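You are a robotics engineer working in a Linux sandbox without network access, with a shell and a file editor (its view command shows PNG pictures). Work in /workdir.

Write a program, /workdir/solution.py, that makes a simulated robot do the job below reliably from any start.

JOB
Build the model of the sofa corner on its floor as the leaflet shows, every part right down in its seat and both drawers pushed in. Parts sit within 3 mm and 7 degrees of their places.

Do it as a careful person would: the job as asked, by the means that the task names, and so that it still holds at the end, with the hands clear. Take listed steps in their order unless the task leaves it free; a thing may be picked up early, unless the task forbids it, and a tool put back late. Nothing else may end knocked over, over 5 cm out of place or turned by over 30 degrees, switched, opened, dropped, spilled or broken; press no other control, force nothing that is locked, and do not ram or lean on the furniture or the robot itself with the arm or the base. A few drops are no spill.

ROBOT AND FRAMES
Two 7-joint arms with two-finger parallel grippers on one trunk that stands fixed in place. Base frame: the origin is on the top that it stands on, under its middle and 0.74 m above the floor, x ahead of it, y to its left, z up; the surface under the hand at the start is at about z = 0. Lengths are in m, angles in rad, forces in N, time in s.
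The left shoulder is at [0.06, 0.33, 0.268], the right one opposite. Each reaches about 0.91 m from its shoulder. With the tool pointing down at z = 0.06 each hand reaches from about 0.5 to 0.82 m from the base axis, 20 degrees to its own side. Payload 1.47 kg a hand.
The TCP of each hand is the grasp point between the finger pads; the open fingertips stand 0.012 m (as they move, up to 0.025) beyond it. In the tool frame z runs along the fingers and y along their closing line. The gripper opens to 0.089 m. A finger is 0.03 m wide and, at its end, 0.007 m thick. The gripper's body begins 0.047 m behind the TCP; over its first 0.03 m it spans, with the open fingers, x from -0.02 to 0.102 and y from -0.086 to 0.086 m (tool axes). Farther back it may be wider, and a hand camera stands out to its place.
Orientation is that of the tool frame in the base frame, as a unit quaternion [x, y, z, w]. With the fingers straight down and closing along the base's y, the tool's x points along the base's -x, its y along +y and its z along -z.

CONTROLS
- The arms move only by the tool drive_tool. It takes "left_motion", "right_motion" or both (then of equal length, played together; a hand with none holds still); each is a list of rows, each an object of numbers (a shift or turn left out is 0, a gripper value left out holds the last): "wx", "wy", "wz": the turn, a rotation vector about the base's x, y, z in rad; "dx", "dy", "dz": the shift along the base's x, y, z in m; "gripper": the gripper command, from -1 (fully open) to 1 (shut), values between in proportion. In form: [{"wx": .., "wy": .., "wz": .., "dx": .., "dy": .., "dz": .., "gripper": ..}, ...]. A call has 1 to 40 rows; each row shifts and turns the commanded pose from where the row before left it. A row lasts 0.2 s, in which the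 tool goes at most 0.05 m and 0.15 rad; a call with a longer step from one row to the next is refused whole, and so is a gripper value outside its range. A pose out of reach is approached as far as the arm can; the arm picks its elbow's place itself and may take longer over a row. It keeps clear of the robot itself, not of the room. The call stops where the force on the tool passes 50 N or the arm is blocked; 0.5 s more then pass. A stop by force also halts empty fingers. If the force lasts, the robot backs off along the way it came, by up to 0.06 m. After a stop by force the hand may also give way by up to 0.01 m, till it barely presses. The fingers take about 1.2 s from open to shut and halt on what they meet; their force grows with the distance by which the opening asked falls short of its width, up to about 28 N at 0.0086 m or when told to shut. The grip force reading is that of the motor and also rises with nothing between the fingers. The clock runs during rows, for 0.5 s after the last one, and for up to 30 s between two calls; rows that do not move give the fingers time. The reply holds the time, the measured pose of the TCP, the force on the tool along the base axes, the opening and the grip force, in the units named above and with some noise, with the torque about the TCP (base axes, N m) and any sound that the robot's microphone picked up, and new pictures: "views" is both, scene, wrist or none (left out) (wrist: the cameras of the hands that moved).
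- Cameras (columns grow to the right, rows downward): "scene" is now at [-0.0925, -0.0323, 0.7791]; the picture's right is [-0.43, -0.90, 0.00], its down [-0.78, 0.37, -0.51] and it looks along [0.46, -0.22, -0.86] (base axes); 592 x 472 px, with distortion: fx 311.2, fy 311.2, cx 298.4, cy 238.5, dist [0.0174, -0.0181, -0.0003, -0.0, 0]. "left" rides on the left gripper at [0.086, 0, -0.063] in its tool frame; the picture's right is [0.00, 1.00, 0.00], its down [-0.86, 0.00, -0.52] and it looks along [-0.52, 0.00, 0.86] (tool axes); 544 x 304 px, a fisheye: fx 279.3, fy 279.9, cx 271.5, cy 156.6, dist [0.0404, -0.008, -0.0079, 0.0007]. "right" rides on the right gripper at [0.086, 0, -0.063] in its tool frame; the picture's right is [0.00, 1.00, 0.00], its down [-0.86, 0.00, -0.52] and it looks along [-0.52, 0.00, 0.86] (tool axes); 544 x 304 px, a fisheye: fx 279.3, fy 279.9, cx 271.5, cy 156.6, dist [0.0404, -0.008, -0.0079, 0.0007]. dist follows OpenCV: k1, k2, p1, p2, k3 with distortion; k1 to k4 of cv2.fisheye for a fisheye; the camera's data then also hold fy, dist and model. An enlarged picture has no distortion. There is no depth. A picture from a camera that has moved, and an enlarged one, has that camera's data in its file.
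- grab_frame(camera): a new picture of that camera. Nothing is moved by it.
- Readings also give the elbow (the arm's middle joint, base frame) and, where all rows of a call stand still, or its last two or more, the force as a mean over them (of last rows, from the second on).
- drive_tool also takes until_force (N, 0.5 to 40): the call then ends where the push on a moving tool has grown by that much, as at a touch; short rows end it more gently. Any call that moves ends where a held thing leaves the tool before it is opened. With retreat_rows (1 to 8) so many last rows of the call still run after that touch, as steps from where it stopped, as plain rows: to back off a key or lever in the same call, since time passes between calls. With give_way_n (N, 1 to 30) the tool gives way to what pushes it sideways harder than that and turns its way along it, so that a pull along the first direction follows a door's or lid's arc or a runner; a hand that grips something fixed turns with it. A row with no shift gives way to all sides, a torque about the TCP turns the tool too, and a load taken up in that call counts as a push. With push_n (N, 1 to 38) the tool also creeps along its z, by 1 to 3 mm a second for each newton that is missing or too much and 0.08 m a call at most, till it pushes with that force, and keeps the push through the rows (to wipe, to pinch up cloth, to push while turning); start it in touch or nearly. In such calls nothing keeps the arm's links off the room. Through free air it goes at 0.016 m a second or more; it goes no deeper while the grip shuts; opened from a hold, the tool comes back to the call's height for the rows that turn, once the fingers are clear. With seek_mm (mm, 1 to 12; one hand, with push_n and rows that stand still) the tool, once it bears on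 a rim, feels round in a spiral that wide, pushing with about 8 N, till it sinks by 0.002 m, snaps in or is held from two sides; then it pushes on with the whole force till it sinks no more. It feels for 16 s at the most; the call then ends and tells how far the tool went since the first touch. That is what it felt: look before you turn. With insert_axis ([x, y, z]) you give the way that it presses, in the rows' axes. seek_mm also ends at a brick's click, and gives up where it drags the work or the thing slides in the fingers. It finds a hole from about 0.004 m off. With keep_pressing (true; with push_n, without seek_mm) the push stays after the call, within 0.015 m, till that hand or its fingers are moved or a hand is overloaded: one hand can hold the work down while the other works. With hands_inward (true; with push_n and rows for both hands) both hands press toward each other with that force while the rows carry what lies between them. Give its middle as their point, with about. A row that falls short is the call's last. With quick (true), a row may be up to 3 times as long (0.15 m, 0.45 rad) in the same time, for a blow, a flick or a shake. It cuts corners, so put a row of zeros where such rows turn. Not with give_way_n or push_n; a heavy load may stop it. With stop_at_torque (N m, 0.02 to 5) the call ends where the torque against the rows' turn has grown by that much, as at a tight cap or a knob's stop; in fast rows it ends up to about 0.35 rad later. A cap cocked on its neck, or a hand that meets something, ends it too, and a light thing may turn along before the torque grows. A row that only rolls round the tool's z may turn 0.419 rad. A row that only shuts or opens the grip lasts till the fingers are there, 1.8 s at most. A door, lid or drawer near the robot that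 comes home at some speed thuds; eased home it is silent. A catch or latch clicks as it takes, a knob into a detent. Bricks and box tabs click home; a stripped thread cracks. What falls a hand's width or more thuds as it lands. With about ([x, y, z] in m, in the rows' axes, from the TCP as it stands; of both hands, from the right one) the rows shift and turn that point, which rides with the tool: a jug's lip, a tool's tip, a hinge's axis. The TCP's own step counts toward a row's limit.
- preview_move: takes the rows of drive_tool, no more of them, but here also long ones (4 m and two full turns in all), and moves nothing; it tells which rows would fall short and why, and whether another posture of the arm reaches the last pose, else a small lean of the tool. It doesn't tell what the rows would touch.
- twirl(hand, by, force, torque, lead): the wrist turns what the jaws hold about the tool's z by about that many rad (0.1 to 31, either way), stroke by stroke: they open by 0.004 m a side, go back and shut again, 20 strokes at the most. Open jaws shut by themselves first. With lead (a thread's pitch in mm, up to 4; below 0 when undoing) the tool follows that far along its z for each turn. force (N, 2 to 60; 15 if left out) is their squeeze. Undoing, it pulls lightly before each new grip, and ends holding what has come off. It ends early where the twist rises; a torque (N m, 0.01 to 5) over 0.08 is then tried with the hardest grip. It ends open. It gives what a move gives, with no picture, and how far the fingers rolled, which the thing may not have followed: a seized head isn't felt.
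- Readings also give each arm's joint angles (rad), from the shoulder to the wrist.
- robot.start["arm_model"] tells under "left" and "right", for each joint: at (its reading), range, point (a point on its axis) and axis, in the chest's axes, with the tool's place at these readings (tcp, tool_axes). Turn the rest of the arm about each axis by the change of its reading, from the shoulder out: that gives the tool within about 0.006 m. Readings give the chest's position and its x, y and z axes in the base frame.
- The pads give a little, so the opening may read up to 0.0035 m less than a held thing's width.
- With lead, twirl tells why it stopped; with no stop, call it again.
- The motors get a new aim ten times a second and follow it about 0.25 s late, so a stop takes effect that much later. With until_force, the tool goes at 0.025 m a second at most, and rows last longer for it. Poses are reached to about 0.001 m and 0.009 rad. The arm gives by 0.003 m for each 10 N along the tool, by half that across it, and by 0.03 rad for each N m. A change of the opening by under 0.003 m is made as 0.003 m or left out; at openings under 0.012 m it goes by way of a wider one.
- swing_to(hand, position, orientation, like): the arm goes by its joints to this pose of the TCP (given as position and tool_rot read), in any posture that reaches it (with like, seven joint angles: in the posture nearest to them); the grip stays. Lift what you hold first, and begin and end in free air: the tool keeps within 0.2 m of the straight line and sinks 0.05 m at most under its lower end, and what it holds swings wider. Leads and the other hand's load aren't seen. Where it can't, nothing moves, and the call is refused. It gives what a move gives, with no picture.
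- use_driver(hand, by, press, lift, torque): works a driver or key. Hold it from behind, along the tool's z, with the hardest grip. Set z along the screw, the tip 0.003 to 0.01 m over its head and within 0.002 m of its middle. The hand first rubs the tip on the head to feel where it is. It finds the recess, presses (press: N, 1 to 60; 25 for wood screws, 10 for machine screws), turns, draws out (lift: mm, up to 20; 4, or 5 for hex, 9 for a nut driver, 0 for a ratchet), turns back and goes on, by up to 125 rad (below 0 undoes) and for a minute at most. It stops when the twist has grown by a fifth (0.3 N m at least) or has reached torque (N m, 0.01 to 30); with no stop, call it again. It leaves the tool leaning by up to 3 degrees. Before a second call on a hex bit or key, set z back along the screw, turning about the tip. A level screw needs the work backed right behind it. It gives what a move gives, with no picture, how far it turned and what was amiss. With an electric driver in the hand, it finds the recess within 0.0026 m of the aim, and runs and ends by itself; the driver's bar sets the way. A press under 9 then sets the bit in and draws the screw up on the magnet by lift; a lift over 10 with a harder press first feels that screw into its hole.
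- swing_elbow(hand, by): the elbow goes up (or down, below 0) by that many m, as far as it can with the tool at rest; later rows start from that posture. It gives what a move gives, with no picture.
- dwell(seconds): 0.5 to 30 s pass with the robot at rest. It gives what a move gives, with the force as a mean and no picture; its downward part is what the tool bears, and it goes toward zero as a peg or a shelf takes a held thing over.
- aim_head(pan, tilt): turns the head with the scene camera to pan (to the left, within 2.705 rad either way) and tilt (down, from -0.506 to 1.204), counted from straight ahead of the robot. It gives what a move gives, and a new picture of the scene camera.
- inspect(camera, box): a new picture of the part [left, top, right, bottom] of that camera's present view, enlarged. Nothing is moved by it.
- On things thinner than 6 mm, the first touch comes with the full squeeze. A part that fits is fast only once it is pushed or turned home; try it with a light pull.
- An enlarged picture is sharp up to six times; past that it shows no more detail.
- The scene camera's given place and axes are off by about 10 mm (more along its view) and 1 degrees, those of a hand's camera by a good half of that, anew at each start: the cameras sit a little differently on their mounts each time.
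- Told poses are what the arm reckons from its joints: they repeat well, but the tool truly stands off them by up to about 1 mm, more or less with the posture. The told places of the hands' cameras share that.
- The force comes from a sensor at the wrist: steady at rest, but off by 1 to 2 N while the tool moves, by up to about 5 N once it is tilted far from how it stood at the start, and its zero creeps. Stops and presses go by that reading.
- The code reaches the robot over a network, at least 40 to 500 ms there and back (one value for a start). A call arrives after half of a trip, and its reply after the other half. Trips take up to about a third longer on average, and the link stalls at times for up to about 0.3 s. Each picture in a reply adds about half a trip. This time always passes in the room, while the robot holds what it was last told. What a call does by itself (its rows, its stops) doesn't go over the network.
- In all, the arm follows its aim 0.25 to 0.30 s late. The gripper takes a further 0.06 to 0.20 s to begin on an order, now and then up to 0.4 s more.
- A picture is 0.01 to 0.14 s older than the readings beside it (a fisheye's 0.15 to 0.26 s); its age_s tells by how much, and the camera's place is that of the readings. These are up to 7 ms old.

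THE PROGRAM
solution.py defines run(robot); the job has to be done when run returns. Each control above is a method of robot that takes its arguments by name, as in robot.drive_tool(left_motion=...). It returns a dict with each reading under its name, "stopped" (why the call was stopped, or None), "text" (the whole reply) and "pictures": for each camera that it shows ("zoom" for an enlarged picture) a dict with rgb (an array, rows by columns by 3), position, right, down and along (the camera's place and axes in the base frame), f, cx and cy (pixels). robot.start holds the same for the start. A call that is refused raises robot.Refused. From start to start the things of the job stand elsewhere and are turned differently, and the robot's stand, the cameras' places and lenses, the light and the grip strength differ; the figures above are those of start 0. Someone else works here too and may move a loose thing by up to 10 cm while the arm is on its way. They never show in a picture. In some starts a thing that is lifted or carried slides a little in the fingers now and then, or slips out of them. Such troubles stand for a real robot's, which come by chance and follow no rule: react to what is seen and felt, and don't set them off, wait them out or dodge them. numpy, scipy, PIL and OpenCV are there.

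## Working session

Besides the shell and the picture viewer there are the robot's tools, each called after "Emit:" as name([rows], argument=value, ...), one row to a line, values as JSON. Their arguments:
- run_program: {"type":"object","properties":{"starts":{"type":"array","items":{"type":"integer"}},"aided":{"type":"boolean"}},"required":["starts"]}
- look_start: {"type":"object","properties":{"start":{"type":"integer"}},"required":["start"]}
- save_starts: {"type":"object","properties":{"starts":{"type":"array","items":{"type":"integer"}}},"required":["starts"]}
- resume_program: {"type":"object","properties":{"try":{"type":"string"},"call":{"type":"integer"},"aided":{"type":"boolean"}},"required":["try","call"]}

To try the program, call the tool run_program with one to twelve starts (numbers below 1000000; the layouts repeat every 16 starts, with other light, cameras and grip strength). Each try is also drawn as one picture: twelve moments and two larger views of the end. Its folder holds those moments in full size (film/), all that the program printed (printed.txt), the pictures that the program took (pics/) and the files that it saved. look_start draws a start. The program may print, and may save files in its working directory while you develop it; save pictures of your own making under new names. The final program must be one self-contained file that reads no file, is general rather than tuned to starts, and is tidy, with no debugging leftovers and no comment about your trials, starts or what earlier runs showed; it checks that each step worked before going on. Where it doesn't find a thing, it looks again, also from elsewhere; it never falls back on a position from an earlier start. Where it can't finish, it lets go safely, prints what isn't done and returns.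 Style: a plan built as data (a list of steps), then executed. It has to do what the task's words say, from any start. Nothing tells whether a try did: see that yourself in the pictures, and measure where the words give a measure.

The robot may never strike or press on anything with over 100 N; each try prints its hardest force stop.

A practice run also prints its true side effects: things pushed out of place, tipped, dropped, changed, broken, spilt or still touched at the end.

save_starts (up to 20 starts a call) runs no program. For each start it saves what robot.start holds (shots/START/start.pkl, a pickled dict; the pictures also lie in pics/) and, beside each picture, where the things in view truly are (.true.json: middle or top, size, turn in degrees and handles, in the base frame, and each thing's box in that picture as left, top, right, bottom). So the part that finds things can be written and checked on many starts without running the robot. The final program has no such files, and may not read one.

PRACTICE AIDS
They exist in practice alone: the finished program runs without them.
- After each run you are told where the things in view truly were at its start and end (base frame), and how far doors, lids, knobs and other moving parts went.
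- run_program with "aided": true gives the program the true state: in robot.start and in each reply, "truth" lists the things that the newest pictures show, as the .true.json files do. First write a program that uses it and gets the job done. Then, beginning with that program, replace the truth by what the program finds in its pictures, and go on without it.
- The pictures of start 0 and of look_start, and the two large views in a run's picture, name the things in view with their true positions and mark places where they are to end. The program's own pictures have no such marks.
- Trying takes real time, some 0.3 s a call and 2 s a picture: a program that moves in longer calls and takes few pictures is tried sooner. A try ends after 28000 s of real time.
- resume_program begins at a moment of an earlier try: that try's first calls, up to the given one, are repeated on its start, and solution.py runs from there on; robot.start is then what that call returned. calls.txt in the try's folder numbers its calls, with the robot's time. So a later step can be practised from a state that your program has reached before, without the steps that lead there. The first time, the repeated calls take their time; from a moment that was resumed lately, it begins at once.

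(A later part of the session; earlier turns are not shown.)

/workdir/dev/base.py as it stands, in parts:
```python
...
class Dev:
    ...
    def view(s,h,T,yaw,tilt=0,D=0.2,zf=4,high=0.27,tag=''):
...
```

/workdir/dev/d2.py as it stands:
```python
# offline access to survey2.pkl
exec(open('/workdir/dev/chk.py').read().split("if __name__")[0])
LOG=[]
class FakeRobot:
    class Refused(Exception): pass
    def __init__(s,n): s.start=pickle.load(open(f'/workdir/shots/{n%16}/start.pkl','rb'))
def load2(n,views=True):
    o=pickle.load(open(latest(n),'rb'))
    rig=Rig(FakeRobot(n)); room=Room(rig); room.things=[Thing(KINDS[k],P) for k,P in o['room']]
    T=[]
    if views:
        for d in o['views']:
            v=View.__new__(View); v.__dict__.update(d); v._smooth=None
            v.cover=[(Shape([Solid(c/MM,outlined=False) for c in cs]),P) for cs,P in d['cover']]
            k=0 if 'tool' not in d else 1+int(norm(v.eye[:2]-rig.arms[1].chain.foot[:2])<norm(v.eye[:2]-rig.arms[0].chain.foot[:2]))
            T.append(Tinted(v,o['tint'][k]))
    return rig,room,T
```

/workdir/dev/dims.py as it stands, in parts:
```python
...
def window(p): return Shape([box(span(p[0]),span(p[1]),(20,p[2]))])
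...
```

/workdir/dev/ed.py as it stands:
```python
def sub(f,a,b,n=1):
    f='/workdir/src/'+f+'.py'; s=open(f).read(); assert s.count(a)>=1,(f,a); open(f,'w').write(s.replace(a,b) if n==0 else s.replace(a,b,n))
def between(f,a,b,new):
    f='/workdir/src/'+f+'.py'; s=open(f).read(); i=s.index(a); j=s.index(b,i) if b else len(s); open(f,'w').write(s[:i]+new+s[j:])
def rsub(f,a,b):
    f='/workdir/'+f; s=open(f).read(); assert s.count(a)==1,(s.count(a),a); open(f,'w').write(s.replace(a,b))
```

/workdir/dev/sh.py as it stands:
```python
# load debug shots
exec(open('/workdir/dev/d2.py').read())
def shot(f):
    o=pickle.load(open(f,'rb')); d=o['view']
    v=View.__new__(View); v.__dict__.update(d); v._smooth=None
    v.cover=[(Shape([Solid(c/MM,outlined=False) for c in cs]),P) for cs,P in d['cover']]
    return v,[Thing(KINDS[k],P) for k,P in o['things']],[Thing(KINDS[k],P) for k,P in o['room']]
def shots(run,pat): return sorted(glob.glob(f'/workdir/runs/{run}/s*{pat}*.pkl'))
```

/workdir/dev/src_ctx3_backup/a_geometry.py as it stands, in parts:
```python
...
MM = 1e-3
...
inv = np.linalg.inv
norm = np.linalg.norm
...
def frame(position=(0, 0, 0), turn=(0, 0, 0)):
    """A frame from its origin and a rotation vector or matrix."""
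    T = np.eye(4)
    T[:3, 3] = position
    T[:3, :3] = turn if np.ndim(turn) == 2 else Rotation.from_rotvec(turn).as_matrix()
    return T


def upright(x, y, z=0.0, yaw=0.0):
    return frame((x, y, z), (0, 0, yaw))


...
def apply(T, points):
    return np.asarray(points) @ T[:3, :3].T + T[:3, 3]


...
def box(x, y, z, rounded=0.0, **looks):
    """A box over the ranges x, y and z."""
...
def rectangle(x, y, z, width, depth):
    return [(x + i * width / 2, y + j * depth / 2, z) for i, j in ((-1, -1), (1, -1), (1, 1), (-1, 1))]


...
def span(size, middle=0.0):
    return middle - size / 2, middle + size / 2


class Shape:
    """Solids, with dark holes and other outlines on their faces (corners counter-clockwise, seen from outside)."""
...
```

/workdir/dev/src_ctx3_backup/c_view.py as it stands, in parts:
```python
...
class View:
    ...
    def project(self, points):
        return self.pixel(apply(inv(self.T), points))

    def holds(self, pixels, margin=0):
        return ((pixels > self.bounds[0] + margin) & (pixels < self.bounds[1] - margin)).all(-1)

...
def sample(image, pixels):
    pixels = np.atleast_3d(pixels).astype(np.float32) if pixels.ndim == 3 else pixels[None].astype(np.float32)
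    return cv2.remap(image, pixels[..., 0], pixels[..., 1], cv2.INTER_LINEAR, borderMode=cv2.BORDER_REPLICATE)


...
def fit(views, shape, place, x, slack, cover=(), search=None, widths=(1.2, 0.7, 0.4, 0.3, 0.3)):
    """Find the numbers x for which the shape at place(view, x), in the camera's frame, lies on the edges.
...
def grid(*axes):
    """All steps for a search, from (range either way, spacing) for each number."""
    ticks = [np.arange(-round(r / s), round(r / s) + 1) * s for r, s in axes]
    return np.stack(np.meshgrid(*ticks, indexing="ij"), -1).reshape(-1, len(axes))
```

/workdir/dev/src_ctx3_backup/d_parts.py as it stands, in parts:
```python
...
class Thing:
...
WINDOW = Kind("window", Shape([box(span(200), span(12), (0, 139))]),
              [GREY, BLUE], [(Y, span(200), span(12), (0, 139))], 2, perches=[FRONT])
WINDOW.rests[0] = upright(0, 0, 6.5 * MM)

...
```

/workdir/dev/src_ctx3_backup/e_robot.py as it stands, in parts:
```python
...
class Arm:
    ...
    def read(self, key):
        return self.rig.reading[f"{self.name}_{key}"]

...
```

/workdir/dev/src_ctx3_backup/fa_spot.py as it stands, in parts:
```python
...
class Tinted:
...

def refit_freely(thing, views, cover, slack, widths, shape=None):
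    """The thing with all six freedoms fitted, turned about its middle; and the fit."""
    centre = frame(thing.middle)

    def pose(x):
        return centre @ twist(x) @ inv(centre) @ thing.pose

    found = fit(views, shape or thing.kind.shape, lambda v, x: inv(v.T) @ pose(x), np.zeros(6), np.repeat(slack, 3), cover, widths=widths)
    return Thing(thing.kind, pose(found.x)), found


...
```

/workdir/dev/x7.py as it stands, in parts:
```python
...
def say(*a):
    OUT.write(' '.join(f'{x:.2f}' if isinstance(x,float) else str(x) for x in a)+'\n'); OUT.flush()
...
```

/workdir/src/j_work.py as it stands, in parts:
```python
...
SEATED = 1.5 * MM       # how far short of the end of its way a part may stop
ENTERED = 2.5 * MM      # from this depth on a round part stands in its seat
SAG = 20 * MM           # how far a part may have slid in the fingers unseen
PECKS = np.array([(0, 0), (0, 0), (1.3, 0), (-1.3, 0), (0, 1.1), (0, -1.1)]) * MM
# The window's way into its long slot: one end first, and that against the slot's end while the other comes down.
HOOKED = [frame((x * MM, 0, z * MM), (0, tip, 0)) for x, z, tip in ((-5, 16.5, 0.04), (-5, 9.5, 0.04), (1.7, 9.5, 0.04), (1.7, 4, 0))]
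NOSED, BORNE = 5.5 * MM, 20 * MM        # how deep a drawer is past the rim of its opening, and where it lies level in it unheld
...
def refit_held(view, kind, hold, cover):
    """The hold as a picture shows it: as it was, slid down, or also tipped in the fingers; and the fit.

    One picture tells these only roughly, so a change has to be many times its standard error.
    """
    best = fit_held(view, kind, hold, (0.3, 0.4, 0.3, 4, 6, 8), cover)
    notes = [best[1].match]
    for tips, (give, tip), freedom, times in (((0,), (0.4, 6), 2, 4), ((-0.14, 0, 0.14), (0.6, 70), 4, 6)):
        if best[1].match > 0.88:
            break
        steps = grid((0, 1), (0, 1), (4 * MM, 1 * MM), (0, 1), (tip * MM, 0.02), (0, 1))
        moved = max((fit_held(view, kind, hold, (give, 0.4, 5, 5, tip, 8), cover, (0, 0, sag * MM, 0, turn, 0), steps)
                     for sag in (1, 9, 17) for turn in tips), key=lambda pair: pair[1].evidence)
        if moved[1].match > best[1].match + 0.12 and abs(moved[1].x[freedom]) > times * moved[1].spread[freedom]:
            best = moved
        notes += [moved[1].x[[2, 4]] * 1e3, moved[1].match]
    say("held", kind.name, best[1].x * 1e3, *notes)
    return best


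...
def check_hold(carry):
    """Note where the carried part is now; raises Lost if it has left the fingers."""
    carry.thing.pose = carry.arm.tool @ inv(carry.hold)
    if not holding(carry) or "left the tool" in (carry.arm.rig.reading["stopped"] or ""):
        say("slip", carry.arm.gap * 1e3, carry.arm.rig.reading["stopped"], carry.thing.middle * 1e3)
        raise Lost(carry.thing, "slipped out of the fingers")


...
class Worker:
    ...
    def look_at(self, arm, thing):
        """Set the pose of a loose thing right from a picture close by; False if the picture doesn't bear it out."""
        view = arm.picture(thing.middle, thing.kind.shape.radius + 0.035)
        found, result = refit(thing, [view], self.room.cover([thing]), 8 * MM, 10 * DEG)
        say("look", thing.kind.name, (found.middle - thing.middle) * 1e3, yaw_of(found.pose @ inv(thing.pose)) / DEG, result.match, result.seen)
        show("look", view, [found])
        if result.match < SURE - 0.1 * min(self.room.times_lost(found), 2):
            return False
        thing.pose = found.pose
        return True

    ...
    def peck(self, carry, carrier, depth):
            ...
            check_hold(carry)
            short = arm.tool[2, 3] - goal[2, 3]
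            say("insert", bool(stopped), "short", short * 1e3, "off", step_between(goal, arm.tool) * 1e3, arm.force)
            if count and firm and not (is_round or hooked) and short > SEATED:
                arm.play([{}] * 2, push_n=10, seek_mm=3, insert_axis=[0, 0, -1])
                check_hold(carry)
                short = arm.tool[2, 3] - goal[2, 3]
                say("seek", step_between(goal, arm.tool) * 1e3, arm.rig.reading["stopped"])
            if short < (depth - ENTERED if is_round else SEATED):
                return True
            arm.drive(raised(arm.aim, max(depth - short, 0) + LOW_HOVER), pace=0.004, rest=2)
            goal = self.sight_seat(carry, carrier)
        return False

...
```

```bash
cd /workdir; cat > dev/w2.py <<'EOF'
exec(open('/workdir/dev/sh.py').read())
import sys
def ends(v,P):
    out=[]
    xs=np.arange(-14,14.01,0.2)
    cam=v.T[:3,3]; s=np.sign(apply(inv(P),cam)[0])
    for e in (s,-s):
        pts=np.array([[((100+x)*e,y,139) for y in (-4,-2,0,2,4)] for x in xs])*MM
        px=v.project(apply(P,pts.reshape(-1,3))).reshape(len(xs),5,2)
        ok=v.holds(px.reshape(-1,2),1).reshape(len(xs),5).all(1)
        c=sample(v.smooth,px).mean(1); g=norm(np.gradient(c,axis=0),axis=1)*ok
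        out.append((round(float(xs[g.argmax()]),1),round(float(g.max()),1)))
    return out,(apply(inv(P),cam)*1e3).round()
for r in sys.argv[1:]:
  for f in sorted(glob.glob(f'/workdir/runs/{r}_*/s*look_window.pkl')):
    v,(t,),room=shot(f)
    print(f.split('/')[3],f.split('/')[4][:4],*ends(v,t.pose),(t.middle*1e3).round(1))
EOF
python dev/w2.py 046 047 048 049
```

```text
046_start55 s104 [(-2.2, 65.4), (0.6, 5.1)] [ 87.  -2. 253.] [ 484.3 -332.2   76. ]
046_start56 s098 [(-0.0, 39.8), (-1.2, 8.6)] [-83.  -0. 262.] [ 453.5 -563.    76. ]
046_start57 s113 [(-14.0, 0.0), (-14.0, 0.0)] [-74. 158. 137.] [ 461.8 -585.6   76. ]
046_start57 s122 [(-0.0, 34.7), (-1.2, 11.1)] [-82.  -3. 268.] [ 461.9 -586.    76. ]
046_start58 s148 [(-0.0, 54.1), (-1.6, 11.5)] [-86.  -1. 264.] [ 460.7 -567.6   76. ]
046_start58 s156 [(-5.2, 93.4), (-12.0, 9.4)] [ 89.   3. 270.] [ 458.9 -565.2   92.1]
046_start58 s160 [(-6.6, 21.2), (2.4, 9.6)] [-92.   6. 265.] [ 464.  -573.4   76.9]
046_start58 s195 [(-0.0, 57.9), (-2.4, 4.5)] [ 85.   2. 282.] [ 405.7 -226.9   95.4]
046_start60 s100 [(-0.0, 63.3), (-0.2, 6.2)] [ 90.   1. 266.] [ 467.1 -324.8   76. ]
046_start62 s088 [(-0.0, 36.6), (-2.0, 7.8)] [-81.  -0. 255.] [ 463.2 -561.4   76. ]
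046_start64 s111 [(-0.0, 39.8), (-1.8, 16.5)] [-84.   3. 261.] [ 449.8 -585.9   76. ]
046_start66 s074 [(-14.0, 0.0), (-14.0, 0.0)] [  7.  43. 180.] [ 456.9 -562.3   76. ]
046_start66 s083 [(-14.0, 0.0), (-14.0, 0.0)] [  6.  81. 126.] [ 457.6 -561.8   76. ]
046_start66 s097 [(-0.0, 36.5), (-1.4, 8.9)] [-83.   3. 251.] [ 458.  -561.8   76. ]
046_start68 s094 [(-14.0, 0.0), (-14.0, 0.0)] [ 13.  36. 131.] [ 471.9 -302.6   76. ]
046_start68 s101 [(-0.0, 55.9), (-1.6, 9.0)] [ 89.  -6. 257.] [ 471.7 -303.1   76. ]
046_start69 s094 [(-0.0, 39.9), (-1.4, 7.4)] [-87.   4. 272.] [ 489.7 -638.9   76. ]
047_start58 s001 [(-0.0, 57.8), (-1.8, 19.3)] [-85.  -0. 264.] [ 460.6 -567.5   76. ]
047_start64 s001 [(-0.0, 34.0), (-1.4, 19.9)] [-83.   3. 260.] [ 450.  -585.3   76. ]
047_start64 s007 [(-0.0, 47.7), (14.0, 4.0)] [ 83.  -3. 261.] [ 450.5 -585.9   76. ]
047_start64 s021 [(-0.0, 45.7), (0.4, 9.6)] [-88.   1. 266.] [ 405.8 -223.1   93.8]
047_start68 s001 [(-0.0, 56.0), (-2.4, 10.4)] [ 87.  -7. 257.] [ 471.7 -303.    76. ]
048_start55 s001 [(-3.6, 51.6), (2.2, 5.4)] [ 86.  -1. 253.] [ 484.4 -330.9   76. ]
048_start56 s001 [(-0.0, 39.7), (-1.6, 6.0)] [-84.   2. 262.] [ 453.7 -563.    76. ]
048_start56 s015 [(-0.0, 42.4), (0.2, 13.1)] [-79.  -2. 268.] [ 406.  -216.6   94. ]
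048_start56 s020 [(-0.0, 51.9), (-1.8, 15.0)] [-83.  -3. 268.] [ 405.3 -217.7   94.5]
048_start57 s001 [(-0.0, 37.8), (-0.8, 9.4)] [-83.  -1. 269.] [ 461.7 -585.6   76. ]
048_start60 s001 [(-0.0, 70.9), (-1.0, 7.5)] [ 91.   0. 266.] [ 467.  -324.8   76. ]
048_start62 s001 [(-0.0, 36.9), (-1.8, 5.0)] [-82.   0. 255.] [ 463.2 -561.6   76. ]
048_start69 s001 [(-0.0, 38.7), (-1.6, 6.1)] [-87.   5. 273.] [ 489.8 -638.6   76. ]
049_start55 s001 [(-4.2, 51.1), (1.2, 5.4)] [ 86.  -1. 253.] [ 484.5 -330.1   76. ]
049_start57 s001 [(-0.0, 36.6), (-0.8, 9.6)] [-82.  -1. 269.] [ 461.7 -585.8   76. ]
049_start58 s001 [(-0.0, 52.7), (-1.2, 19.0)] [-84.  -3. 264.] [ 460.7 -567.3   76. ]
049_start62 s001 [(-0.0, 37.2), (-1.8, 5.0)] [-80.  -1. 255.] [ 463.  -561.2   76. ]
```

```bash
cd /workdir; grep -n "def slid" -A6 src/*.py; grep -n "def yaw_of" -A4 src/*.py; cat dev/d2.py | head -20; grep -n "refit(" src/*.py | cut -c1-170
```

```text
src/fa_spot.py:67:    def slide(self, thing, likeness, reach):
src/fa_spot.py-68-        """Slide the thing over its support, by up to reach pixels, to where its colour fills it best."""
src/fa_spot.py-69-        stencil, corner = self.stencil(thing)
src/fa_spot.py-70-        size = np.array(stencil.shape[::-1]) + 2 * reach
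src/fa_spot.py-71-        patch = cv2.warpAffine(likeness, np.c_[np.eye(2), reach - corner], tuple(size), flags=cv2.INTER_NEAREST)
src/fa_spot.py-72-        _, score, _, place = cv2.minMaxLoc(cv2.matchTemplate(patch, stencil, cv2.TM_CCORR))
src/fa_spot.py-73-        pixel = self.view.project(thing.middle) / COARSE + place - reach
--
src/fa_spot.py:107:def slid(pose, x):
src/fa_spot.py-108-    """The pose shifted over the table by x[0] and x[1], and turned on the spot by x[2]."""
src/fa_spot.py-109-    return frame(pose[:3, 3] + (x[0], x[1], 0), upright(0, 0, 0, x[2])[:3, :3] @ pose[:3, :3])
src/fa_spot.py-110-
src/fa_spot.py-111-
src/fa_spot.py-112-def look_alikes(thing, fallen):
src/fa_spot.py-113-    """The thing turned half round about those of its own axes for which only its holes tell the difference."""
--
src/j_work.py:348:    def slide_in(self, carry, sideboard, entry):
src/j_work.py-349-        """Slide a drawer in till it rests in the sideboard, let go, and push it home by its knob with the shut fingers.
src/j_work.py-350-
src/j_work.py-351-        If it droops, the fingers lift the knob as they begin to push.
src/j_work.py-352-        """
src/j_work.py-353-        arm, way, home = carry.arm, unit(entry), carry.landing @ carry.hold
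src/j_work.py-354-        if (home[:3, 3] - arm.tool[:3, 3]) @ way > norm(entry):
src/a_geometry.py:44:def yaw_of(T):
src/a_geometry.py-45-    return np.arctan2(T[1, 0] - T[0, 1], T[0, 0] + T[1, 1])
src/a_geometry.py-46-
src/a_geometry.py-47-
src/a_geometry.py-48-def apply(T, points):
# offline access to survey2.pkl
exec(open('/workdir/dev/chk.py').read().split("if __name__")[0])
LOG=[]
class FakeRobot:
    class Refused(Exception): pass
    def __init__(s,n): s.start=pickle.load(open(f'/workdir/shots/{n%16}/start.pkl','rb'))
def load2(n,views=True):
    o=pickle.load(open(latest(n),'rb'))
    rig=Rig(FakeRobot(n)); room=Room(rig); room.things=[Thing(KINDS[k],P) for k,P in o['room']]
    T=[]
    if views:
        for d in o['views']:
            v=View.__new__(View); v.__dict__.update(d); v._smooth=None
            v.cover=[(Shape([Solid(c/MM,outlined=False) for c in cs]),P) for cs,P in d['cover']]
            k=0 if 'tool' not in d else 1+int(norm(v.eye[:2]-rig.arms[1].chain.foot[:2])<norm(v.eye[:2]-rig.arms[0].chain.foot[:2]))
            T.append(Tinted(v,o['tint'][k]))
    return rig,room,T
src/fa_spot.py:123:def refit(thing, views, cover, reach, turn, widths=(1.2, 0.7, 0.4, 0.3, 0.3)):
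src/fa_spot.py:218:    first = refit(thing, views, cover, reach, 12 * DEG, CLOSING[:3])
src/fa_spot.py:219:    thing, found = best_of([first, *(refit(twin, views, cover, 3 * MM, 2 * DEG, CLOSING[:3]) for twin in look_alikes(first[0], fallen))])
src/h_survey.py:75:        leaflet, result = max((refit(guess, [view], (), 0.032, 8 * DEG, (8, 5, 4)) for guess in guesses), key=lambda pair: pair[1].evidence)
src/h_survey.py:151:                found = refit(thing, [seen.view for seen in tinted], self.room.cover([thing]), 3 * MM, 2 * DEG, CLOSING[:3])[1]
src/h_survey.py:216:        found, result = refit(leaflet, [seen.view for seen in tinted], (), 0.012, 3 * DEG, (8, 5, 4))
src/j_work.py:94:        found, result = refit(thing, [view], self.room.cover([thing]), 8 * MM, 10 * DEG)
```

```bash
cd /workdir; python - <<'EOF'
exec(open('/workdir/dev/ed.py').read())
sub('d_parts','''WINDOW.rests[0] =''','''WINDOW_END = Shape([box((94, 100), span(12), (138, 139), outlined=False)], marks=[[(100, 5, 139), (100, -5, 139)]])
WINDOW.rests[0] =''')
EOF
sed -n '/^class Shape/,/^def /p' src/c_view.py src/b_space.py src/a_geometry.py | head -70
```

```text
class Shape:
    """Solids, with dark holes and other outlines on their faces (corners counter-clockwise, seen from outside)."""

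    def __init__(self, solids, holes=(), marks=()):
        self.solids, self.holes = solids, holes
        edges = [s.edges for s in solids]
        kinds = [np.where(s.sharp, CREASE, OUTLINE) for s in solids]
        for outline, kind in [(hole, HOLE) for hole in holes] + [(mark, CREASE) for mark in marks]:
            ring = np.asarray(outline, float) * MM
            normal = np.tile(unit(np.cross(ring[1] - ring[0], ring[2] - ring[1])), (len(ring), 1))
            edges.append(np.stack([ring, np.roll(ring, -1, 0), normal, normal], 1))
            kinds.append(np.full(len(ring), kind))
        self.edges, self.kinds = np.concatenate(edges), np.concatenate(kinds)
        self.corners = np.vstack([s.corners for s in solids])
        self.low, self.high = self.corners.min(0), self.corners.max(0)
        self.middle = (self.low + self.high) / 2
        self.radius = norm(self.corners - self.middle, axis=1).max()

    def blocks(self, eye, ends):
        hit = np.zeros(len(ends), bool)
        along = unit(ends - eye)
        near = norm(np.cross(self.middle - eye, along), axis=1) < self.radius
        if near.any():
            for solid in self.solids:
                hit[near] |= solid.blocks(eye, ends[near])
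        return hit

    def contour(self, eye, step):
        """Points on the edges that the eye sees, with outward direction, share of length and kind."""
        a, b, one, two = self.edges.transpose(1, 0, 2)
        sight = unit(eye - a)
        faces = np.array([dot(sight, one), dot(sight, two)])
        rim = (faces[0] > 0) != (faces[1] > 0)
        seen = rim | ((faces.min(0) > 0.12) & (self.kinds != OUTLINE))
        across = np.cross(b - a, sight)[seen]
        kind = np.where(rim, OUTLINE, self.kinds)[seen]
        outward = unit(across) * np.where((kind == HOLE) | (dot(across, (one + two)[seen]) > 0), 1, -1)[:, None]
        length = norm(across, axis=1) / step
        count = np.maximum(1, np.round(length)).astype(int)
        index = np.repeat(np.arange(len(count)), count)
        part = (np.arange(len(index)) - np.repeat(np.cumsum(count) - count, count) + 0.5) / count[index]
        points = a[seen][index] + part[:, None] * (b - a)[seen][index]
        outward, kind, share = outward[index], kind[index], (length / count)[index]
        ray = unit(points - eye)
        probe = points + np.where(kind[:, None] == OUTLINE, 0.3 * MM * outward + 4 * MM * ray, -0.6 * MM * ray)
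        keep = share > 0.04
        keep[keep] = ~self.blocks(eye, probe[keep])
        return points[keep], outward[keep], share[keep], kind[keep]
```

```bash
cd /workdir; python - <<'EOF'
exec(open('/workdir/dev/ed.py').read())
sub('d_parts','''WINDOW_END = Shape([box((94, 100), span(12), (138, 139), outlined=False)], marks=[[(100, 5, 139), (100, -5, 139)]])
''','')
EOF
cat > dev/w3.py <<'EOF'
exec(open('/workdir/dev/w2.py').read().split('for r in sys')[0])
TIP=Shape([box((96,100),span(12),(138,139))])
def along(t,v,shape,reach=9):
    r=fit([v],shape,lambda v,x: inv(v.T)@t.pose@frame((x[0],0,0)),[0],[reach*MM*2],(),(grid((reach*MM,0.3*MM)),(reach+1)*MM,0.4*MM),(0.5,0.3))
    return r
def near(t,v):
    s=np.sign(apply(inv(t.pose),v.eye)[0]); t=Thing(t.kind,t.pose@upright(0,0,0,0 if s>0 else np.pi))
    r=along(t,v,END); return r.x[0]*1e3,r.match,r.seen
END=Shape([box((0,100),span(12),(138,139),outlined=False)],marks=[rectangle(80,0,139,40,12)])
END=Shape([box((0,100),span(12),(138,139))])
for r in sys.argv[1:]:
  for f in sorted(glob.glob(f'/workdir/runs/{r}_*/s*look_window.pkl')):
    v,(t,),room=shot(f); e=ends(v,t.pose)[0]
    if e[0][1]==0: continue
    s=np.sign(apply(inv(t.pose),v.eye)[0]); out=[]
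    for d in (0,-3,4):
        u=Thing(t.kind,t.pose@frame((s*d*MM,0,0)))
        out.append((round(along(u,v,WINDOW.shape).x[0]*1e3*s+d-e[0][0],1),round(near(u,v)[0]+d-e[0][0],1)))
    print(f.split('/')[3],f.split('/')[4][:4],e[0][0],np.array(out).T.tolist())
EOF
python dev/w3.py 046 048 049
```

```text
046_start55 s104 -2.2 [[0.0, -0.0, 2.2], [-0.0, -0.0, -0.0]]
046_start56 s098 -0.0 [[0.0, -0.0, -0.0], [-0.0, -0.0, -0.0]]
046_start57 s122 -0.0 [[0.0, 0.0, 0.0], [-0.0, -0.0, -0.0]]
046_start58 s148 -0.0 [[0.0, -0.0, 0.0], [-0.0, -0.0, -0.0]]
046_start58 s156 -5.2 [[5.2, 5.2, 16.9], [0.0, 0.0, 5.2]]
046_start58 s160 -6.6 [[4.9, 6.3, 4.9], [-0.0, -0.0, 6.1]]
046_start58 s195 -0.0 [[0.0, 0.0, 0.0], [0.0, 0.0, 0.0]]
046_start60 s100 -0.0 [[0.0, -0.0, 0.0], [-0.0, -0.0, -0.0]]
046_start62 s088 -0.0 [[-0.0, -0.0, 2.1], [-0.0, -0.0, 6.1]]
046_start64 s111 -0.0 [[-0.0, -0.0, -0.0], [-0.0, -0.0, -0.0]]
046_start66 s097 -0.0 [[0.0, -0.0, 1.7], [-0.0, -0.0, 1.8]]
046_start68 s101 -0.0 [[-0.0, -0.0, -0.0], [-0.0, -0.0, -0.0]]
046_start69 s094 -0.0 [[-0.0, -0.0, 0.0], [-0.0, -0.0, -0.0]]
048_start55 s001 -3.6 [[0.1, 0.1, 1.6], [0.1, 0.1, 1.9]]
048_start56 s001 -0.0 [[-0.0, -0.0, -0.0], [-0.0, -0.0, -0.0]]
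048_start56 s015 -0.0 [[0.0, 0.0, 0.0], [-0.0, -0.0, -0.0]]
048_start56 s020 -0.0 [[0.0, 0.0, 0.0], [-0.0, -0.0, -0.0]]
048_start57 s001 -0.0 [[-0.0, -0.0, -0.0], [-0.0, -0.0, -0.0]]
048_start60 s001 -0.0 [[-0.0, -0.0, 0.0], [-0.0, -0.0, -0.0]]
048_start62 s001 -0.0 [[-0.0, -0.0, 1.6], [-0.0, -0.0, -1.2]]
048_start69 s001 -0.0 [[0.0, -0.0, 0.0], [-0.0, -0.0, -0.0]]
049_start55 s001 -4.2 [[0.1, 0.1, 2.6], [0.1, 0.1, 2.6]]
049_start57 s001 -0.0 [[0.0, -0.0, 0.0], [-0.0, -0.0, -0.0]]
049_start58 s001 -0.0 [[0.0, -0.0, 0.0], [-0.0, -0.0, -0.0]]
049_start62 s001 -0.0 [[-0.0, -0.0, 1.9], [-0.0, -0.0, 4.4]]
```

```bash
cd /workdir; grep -h '^held' runs/04[3-6]_*/log.txt | sed 's/  */ /g; s/\[ /[/g; s/ \]/]/g' | awk -F'[' 'NF>3' | sed -E 's/^held ([a-z ]+) \[[^ ]+ [^ ]+ ([^ ]+) [^ ]+ ([^ ]+) [^ ]+\]/\1 took(\2,\3)/' | sort | cut -c1-110 | head -90
```

```text
armrest took(0.04,0.29) 0.66 [0.08 -0.02] 0.65 [2.1 -132.35] 0.75
armrest took(0.15,0.97) 0.69 [0.28 0.03] 0.69 [0.22 2.94] 0.69
armrest took(0.19,0.86) 0.88 [0.43 -0.43] 0.90 [0.93 -28.95] 0.90
back took(-0.,-0.89) 0.86 [-1.38 -0.14] 0.98 [-1.53 -3.51] 0.98
back took(-0.,0.52) 0.66 [-1.44 0.73] 0.74 [-0.64 51.71] 0.89
back took(-0.,0.59) 0.57 [-0.04 0.63] 0.59 [-3.3 84.78] 0.90
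back took(-0.01,0.17) 0.85 [-1.89 0.31] 0.99 [-1.86 1.13] 0.99
back took(-0.01,0.43) 0.65 [-1.17 0.66] 0.66 [-1.45 55.25] 0.93
back took(-0.02,-0.) 0.79 [-1.71 -0.06] 1.00 [-1.02 15.3] 1.00
back took(-0.02,0.8) 0.78 [-1.11 0.73] 0.83 [-0.24 23.04] 0.92
back took(-0.03,0.45) 0.78 [0.54 -0.54] 0.74 [-0.14 29.83] 0.83
back took(-0.07,100.12) 0.56 [0.17 0.58] 0.64 [-0.07 100.12] 0.80
back took(-0.71,99.16) 0.47 [-2.25 -0.1] 0.54 [-0.71 99.16] 0.81
back took(-1.43,116.49) 0.62 [-0.47 0.38] 0.67 [-1.43 116.49] 0.86
back took(-2.37,77.95) 0.56 [-0.42 0.61] 0.59 [-2.37 77.95] 0.91
back took(0.,0.31) 0.79 [-0.95 0.36] 0.80 [-2.14 26.69] 0.98
back took(0.01,-0.03) 0.87 [1.08 0.08] 0.93 [0.53 44.53] 0.92
back took(0.01,0.2) 0.86 [1.23 0.24] 0.86 [-0.29 25.34] 0.96
back took(0.02,0.97) 0.86 [0.1 0.6] 0.81 [0.04 1.67] 0.86
back took(8.43,-153.1) 0.54 [2.94 -0.03] 0.61 [8.43 -153.1] 0.99
base took(0.06,0.83) 0.75 [0.6 -3.03] 0.89 [0.63 -5.51] 0.98
base took(0.17,0.41) 0.84 [0.63 -0.19] 0.95 [0.63 -0.4] 0.95
base took(1.29,-51.56) 0.44 [4.83 -0.18] 0.41 [1.29 -51.56] 0.99
drawer took(-2.6,-114.71) 0.52 [1.28 -0.79] 0.78 [-2.6 -114.71] 0.99
drawer took(3.24,91.56) 0.31 [5.43 0.5] 0.57 [3.24 91.56] 0.97
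lamp stand took(-0.01,-1.03) 0.84 [-0.1 -0.74] 0.84 [2.41 -33.37] 0.88
lamp stand took(-0.01,0.06) 0.80 [-0.34 1.07] 0.83 [-0.36 1.54] 0.82
lamp stand took(-0.02,0.33) 0.81 [-0.41 1.55] 0.83 [-0.45 2.19] 0.82
lamp stand took(-0.02,1.64) 0.85 [-0.3 2.35] 0.89 [-0.29 3.34] 0.86
lamp stand took(-0.04,0.83) 0.84 [-0.49 2.1] 0.89 [-0.46 3.08] 0.91
lamp stand took(-0.05,1.27) 0.88 [-0.14 1.07] 0.88 [-0.12 1.55] 0.88
lamp stand took(0.03,-0.26) 0.85 [0.19 -1.06] 0.85 [2.08 -25.3] 0.92
lamp stand took(0.14,7.63) 0.85 [1.09 4.77] 0.93 [1.14 6.82] 0.94
leg took(-0.02,-0.16) 0.63 [-0.03 -0.2] 0.63 [-0.57 -102.52] 0.94
leg took(-0.03,-0.61) 0.84 [-0.06 -0.57] 0.84 [0.34 -48.19] 0.99
leg took(-0.07,-0.91) 0.80 [-0.25 -0.23] 0.79 [2.42 -109.77] 0.88
leg took(-0.09,0.04) 0.74 [-0.7 -0.34] 0.67 [-0.74 -41.98] 0.97
leg took(-0.18,-0.73) 0.79 [-0.54 -0.63] 0.91 [0.06 -55.38] 0.97
leg took(0.,-0.22) 0.83 [-0.61 -0.11] 0.77 [2.16 -117.74] 0.95
leg took(0.,-0.45) 0.81 [0.03 -0.44] 0.81 [-0.12 -41.71] 0.99
leg took(0.,0.18) 0.82 [0.01 0.11] 0.83 [-1.99 93.77] 0.86
leg took(0.51,239.04) 0.38 [-1. -0.2] 0.38 [0.51 239.04] 0.72
pad took(-0.07,1.24) 0.82 [-0.55 0.12] 0.81 [-2.6 -30.24] 0.84
pad took(-0.09,-1.69) 0.81 [-0.18 -1.49] 0.80 [-0.12 -5.57] 0.81
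pad took(-0.13,-1.83) 0.84 [-0.27 -1.41] 0.84 [-0.15 -14.04] 0.93
pad took(-0.13,-1.95) 0.84 [-0.32 -1.76] 0.90 [-0.23 -12.1] 0.95
pad took(-0.14,-2.22) 0.84 [-0.29 -1.75] 0.85 [-0.18 -12.47] 0.94
pad took(-0.17,-2.12) 0.85 [-0.41 -2.73] 0.93 [0.1 -23.59] 0.87
pad took(-0.17,-2.31) 0.75 [-0.3 -1.77] 0.75 [-0.23 -16.51] 0.92
pad took(-0.24,-0.41) 0.75 [-0.5 -1.38] 0.86 [-0.49 -10.07] 0.95
pad took(1.45,80.37) 0.28 [4.96 -0.17] 0.72 [1.45 80.37] 0.94
pad took(2.57,-0.19) 0.55 [2.57 -0.19] 0.74 [0.72 46.64] 0.92
sideboard took(-0.01,2.61) 0.86 [0.01 2.62] 0.86 [0.11 3.61] 0.87
sideboard took(-0.02,-0.11) 0.84 [-0.07 -0.23] 0.85 [-0.08 -0.37] 0.84
sideboard took(0.01,0.27) 0.83 [0.08 0.42] 0.84 [0.13 0.71] 0.84
sideboard took(0.02,0.08) 0.85 [0.23 0.79] 0.87 [0.28 1.19] 0.86
sideboard took(0.02,0.59) 0.86 [0.06 0.73] 0.87 [0.08 1.03] 0.87
sideboard took(0.02,1.06) 0.85 [0.08 1.32] 0.85 [0.14 1.76] 0.85
sideboard took(0.03,-0.41) 0.86 [0.12 -0.19] 0.87 [0.11 -0.25] 0.87
sideboard took(0.03,-0.93) 0.85 [0.14 -0.7] 0.86 [0.13 -0.88] 0.86
sideboard took(0.07,-0.93) 0.80 [0.17 -0.3] 0.80 [-1.02 -26.9] 0.83
sideboard took(0.09,-0.01) 0.86 [0.28 0.48] 0.87 [0.29 0.68] 0.87
sideboard took(0.11,-1.66) 0.81 [0.32 -0.37] 0.80 [-0.71 -22.18] 0.85
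table top took(-0.01,0.38) 0.84 [-0.02 0.46] 0.84 [-0.06 0.94] 0.86
table top took(-0.04,-0.57) 0.80 [-0.05 -0.53] 0.80 [-0.05 -0.63] 0.80
table top took(0.01,-0.41) 0.70 [0.1 -1.67] 0.91 [0.2 -3.65] 0.76
trestle took(-0.01,-0.09) 0.75 [-0.01 -0.07] 0.75 [0.01 -0.2] 0.74
trestle took(-0.01,-0.75) 0.76 [-0.02 -0.78] 0.76 [-0.03 -7.74] 0.78
trestle took(-0.01,0.5) 0.84 [-0.02 0.2] 0.85 [0.22 -16.56] 0.84
trestle took(-0.01,1.01) 0.75 [-0.01 0.96] 0.76 [0.79 -26.66] 0.79
trestle took(-0.02,-2.33) 0.75 [-0. -2.31] 0.75 [-0.3 -19.71] 0.75
trestle took(-0.02,0.05) 0.72 [-0.02 0.03] 0.72 [-0.17 -28.75] 0.85
trestle took(-0.02,0.86) 0.80 [-0.02 0.6] 0.80 [0.24 -22.53] 0.84
trestle took(-0.03,-0.04) 0.88 [-0.01 -0.02] 0.88 [0.01 -9.68] 0.88
trestle took(-0.03,-1.62) 0.78 [-0.06 -1.71] 0.79 [-0.29 -24.53] 0.83
trestle took(-0.03,0.61) 0.86 [-0.06 0.43] 0.86 [-0.09 0.45] 0.87
trestle took(-0.04,-1.48) 0.77 [-0.05 -1.47] 0.77 [-0.06 -25.35] 0.77
trestle took(-0.04,1.13) 0.81 [-0.09 0.99] 0.79 [-0.23 -24.03] 0.85
trestle took(-0.05,-0.17) 0.73 [-0.35 -0.] 0.74 [-0.46 -0.5] 0.74
trestle took(-0.05,0.74) 0.82 [-0.08 0.75] 0.82 [-0.09 -4.26] 0.84
trestle took(-0.06,-0.05) 0.76 [-0.12 -0.02] 0.76 [-0.19 -8.65] 0.78
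trestle took(-0.08,0.5) 0.79 [-0.14 0.2] 0.78 [-0.16 -7.36] 0.83
trestle took(-0.1,0.61) 0.68 [-0.13 1.18] 0.68 [0.55 -29.95] 0.76
trestle took(-0.73,-47.27) 0.60 [-0.18 -0.49] 0.60 [-0.73 -47.27] 0.84
trestle took(-3.05,-114.52) 0.44 [-0.75 0.24] 0.50 [-3.05 -114.52] 0.57
trestle took(-3.88,200.71) 0.47 [0.12 0.41] 0.48 [-3.88 200.71] 0.78
trestle took(0.,0.89) 0.77 [0.01 0.92] 0.77 [-0.09 -28.58] 0.82
trestle took(0.01,-1.23) 0.79 [-0.01 -1.6] 0.80 [-0.14 -14.21] 0.83
trestle took(0.01,-1.65) 0.83 [0.05 -1.7] 0.83 [0.11 -7.47] 0.83
trestle took(0.01,-1.8) 0.67 [0. -1.84] 0.67 [-0.16 -47.41] 0.79
```

```bash
cd /workdir; python - <<'EOF'
exec(open('/workdir/dev/ed.py').read())
sub('d_parts','''WINDOW.rests[0] =''','''WINDOW_END = Shape([box(span(40), span(12), (138, 139))])
WINDOW.rests[0] =''')
sub('fa_spot','''def refit_freely(''','''def refit_end(window, view):
    """The window set right along its length by its nearer end, which the long edges outweigh in a fit of the whole."""
    outward = np.sign(apply(inv(window.pose), view.eye)) * (1, 0, 0)
    found = fit([view], WINDOW_END, lambda v, x: inv(v.T) @ window.pose @ frame((80 * MM + x[0]) * outward), [-6 * MM], [20 * MM],
                search=(grid((14 * MM, 0.3 * MM)), 15 * MM, 0.4 * MM), widths=(0.5, 0.3))
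    return Thing(WINDOW, window.pose @ frame(found.x[0] * outward)) if found.spread[0] < 0.3 * MM else window


def refit_freely(''')
sub('j_work','''        say("look", thing.kind.name,''','''        if thing.kind is WINDOW:
            found = refit_end(found, view)
        say("look", thing.kind.name,''')
sub('j_work','((-5, 16.5, 0.04), (-5, 9.5, 0.04), (1.7, 9.5, 0.04), (1.7, 4, 0))','((-6, 17.5, 0.05), (-6, 9, 0.05), (1.7, 9, 0.05), (1.7, 3.5, 0))')
sub('j_work','''    for tips, (give, tip), freedom, times in (((0,), (0.4, 6), 2, 4), ((-0.14, 0, 0.14), (0.6, 70), 4, 6)):''',
'''    is_long = kind.shape.radius > 0.08
    for tips, (give, tip), freedom, times in (((0,), (0.4, 6), 2, 4), ((-0.14, 0, 0.14), (0.6, 70), 4, 2 if is_long else 6)):''')
sub('j_work','''so a change has to be many times its standard error.''','''so a change has to be several times its standard error.''')
sub('j_work','''if short < (depth - ENTERED if is_round else SEATED):''','''if short < (depth - ENTERED if is_round else BOTH_ENDS_IN if hooked else SEATED):''')
sub('j_work','''SAG = 20''','''BOTH_ENDS_IN = 3 * MM   # with no more than this to go, neither end of the window is on the rim of its slot
SAG = 20''')
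EOF
cat > dev/w3.py <<'EOF'
exec(open('/workdir/dev/w2.py').read().split('for r in sys')[0])
for r in sys.argv[1:]:
  for f in sorted(glob.glob(f'/workdir/runs/{r}_*/s*look_window.pkl')):
    v,(t,),room=shot(f); e=ends(v,t.pose)[0]
    s=np.sign(apply(inv(t.pose),v.eye)[0]); out=[]
    for d in (0,-3,4,-6,7):
        u=Thing(t.kind,t.pose@frame((s*d*MM,0,0)))
        out.append(round(float((inv(t.pose)@refit_end(u,v).pose)[0,3]*1e3*s-(e[0][0] if e[0][1] else 0)),1))
    print(f.split('/')[3],f.split('/')[4][:4],e[0][0],out,end=' | ')
EOF
python dev/w3.py 045 046 048
```

```text
045_start43 s103 -0.0 [-0.0, -0.0, -0.0, -0.0, -0.0] | 045_start44 s254 -0.0 [-0.0, -0.0, -0.0, -6.0, -0.0] | 045_start45 s108 -14.0 [-0.0, -3.0, 4.0, -6.0, 7.0] | 045_start45 s126 -13.0 [13.0, 10.0, 17.0, 7.0, 20.0] | 045_start46 s131 -13.0 [13.0, 10.0, 17.0, 7.0, 20.0] | 045_start47 s104 -0.0 [-0.0, -0.0, -0.0, -0.0, -0.0] | 045_start48 s087 -3.2 [3.2, 0.2, 7.2, -2.8, 10.2] | 045_start48 s102 -0.0 [0.0, 0.0, 0.0, -6.0, 0.0] | 045_start49 s122 -0.0 [-0.0, -0.0, -0.0, -6.0, -0.0] | 045_start50 s118 -7.6 [7.6, 4.6, 11.6, 1.6, 14.6] | 045_start50 s134 -13.8 [13.8, 10.8, 17.8, 7.8, 20.8] | 045_start51 s110 -14.0 [0.0, -3.0, 4.0, -6.0, 7.0] | 045_start51 s119 -9.6 [9.6, 6.6, 13.6, 3.6, 16.6] | 045_start53 s113 -7.6 [7.6, 4.6, 11.6, 1.6, 14.6] | 045_start53 s129 -8.8 [8.8, 5.8, 12.8, 2.8, 15.8] | 045_start54 s088 -6.0 [6.0, 3.0, 10.0, -0.0, 13.0] | 046_start55 s104 -2.2 [-0.0, -0.0, -0.0, -0.0, -0.0] | 046_start56 s098 -0.0 [-0.0, -0.0, -0.0, -6.0, -0.0] | 046_start57 s113 -14.0 [0.0, -3.0, 4.0, -6.0, 7.0] | 046_start57 s122 -0.0 [-0.0, -0.0, -0.0, -6.0, -0.0] | 046_start58 s148 -0.0 [-0.0, -0.0, -0.0, -6.0, -0.0] | 046_start58 s156 -5.2 [0.0, 0.0, 0.0, 0.0, 0.0] | 046_start58 s160 -6.6 [-0.0, -0.0,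 -0.0, -0.0, -0.0] | 046_start58 s195 -0.0 [0.0, 0.0, 0.0, -6.0, 0.0] | 046_start60 s100 -0.0 [-0.0, -0.0, -0.0, -6.0, -0.0] | 046_start62 s088 -0.0 [-0.0, -0.0, -0.0, -6.0, -0.0] | 046_start64 s111 -0.0 [-0.0, -0.0, -0.0, -6.0, -0.0] | 046_start66 s074 -14.0 [0.0, -3.0, 4.0, -6.0, 7.0] | 046_start66 s083 -14.0 [0.0, -3.0, 4.0, -6.0, 7.0] | 046_start66 s097 -0.0 [-0.0, -0.0, -0.0, -6.0, -0.0] | 046_start68 s094 -14.0 [0.0, -3.0, 4.0, -6.0, 7.0] | 046_start68 s101 -0.0 [-0.0, -0.0, -0.0, -6.0, -0.0] | 046_start69 s094 -0.0 [-0.0, -0.0, -0.0, -6.0, -0.0] | 048_start55 s001 -3.6 [0.1, 0.1, 0.1, 0.1, 0.1] | 048_start56 s001 -0.0 [-0.0, -0.0, -0.0, -6.0, -0.0] | 048_start56 s015 -0.0 [-0.0, -0.0, -0.0, -6.0, -0.0] | 048_start56 s020 -0.0 [-0.0, -0.0, -0.0, -6.0, -0.0] | 048_start57 s001 -0.0 [-0.0, -0.0, -0.0, -6.0, -0.0] | 048_start60 s001 -0.0 [-0.0, -0.0, -0.0, -6.0, -0.0] | 048_start62 s001 -0.0 [-0.0, -0.0, -0.0, -6.0, -0.0] | 048_start69 s001 -0.0 [-0.0, -0.0, -0.0, -6.0, -0.0] | 
```

```bash
cd /workdir; sed -i 's/search=(grid((14 \* MM, 0.3 \* MM)), 15 \* MM, 0.4 \* MM)/search=(grid((14 * MM, 0.3 * MM)), 25 * MM, 0.4 * MM)/' src/fa_spot.py; python dev/w3.py 046 | tr '|' '\n' | grep -v -e '-14.0' | awk '{printf "%s %s %s %s %s | ",$4,$5,$6,$7,$8}'; python - <<'EOF'
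exec(open('/workdir/dev/ed.py').read())
rsub('dev/x15.py',"        if short<SEATED: arm","        check_hold(carry)\n        if short<3*MM: arm")
EOF
python dev/build.py dev/x7.py dev/x15.py 'FORCE=8.5' 'TRIALS=[(0,0),(0,0),(0.7,0),(-0.7,0),(0,0.8),(0,-0.8),(1.5,0),(-1.5,0),(0,4)]'; python dev/names.py
```

```text
[-0.0, -0.0, -0.0, -0.0, -0.0] | [-0.0, -0.0, -0.0, -0.0, -0.0] | [-0.0, -0.0, -0.0, -0.0, -0.0] | [-0.0, -0.0, -0.0, -0.0, -0.0] | [0.0, 0.0, 0.0, 0.0, 0.0] | [-0.0, -0.0, -0.0, -0.0, -0.0] | [0.0, 0.0, 0.0, 0.0, 0.0] | [-0.0, -0.0, -0.0, -0.0, -0.0] | [-0.0, -0.0, -0.0, 1.1, -0.0] | [-0.0, -0.0, -0.0, -0.0, -0.0] | [-0.0, -0.0, -0.0, -0.0, -0.0] | [-0.0, -0.0, -0.0, -0.0, -0.0] | [-0.0, -0.0, -0.0, -0.0, -0.0] |      | 2786 lines
undefined {'STATE'}
unused ['run']
```

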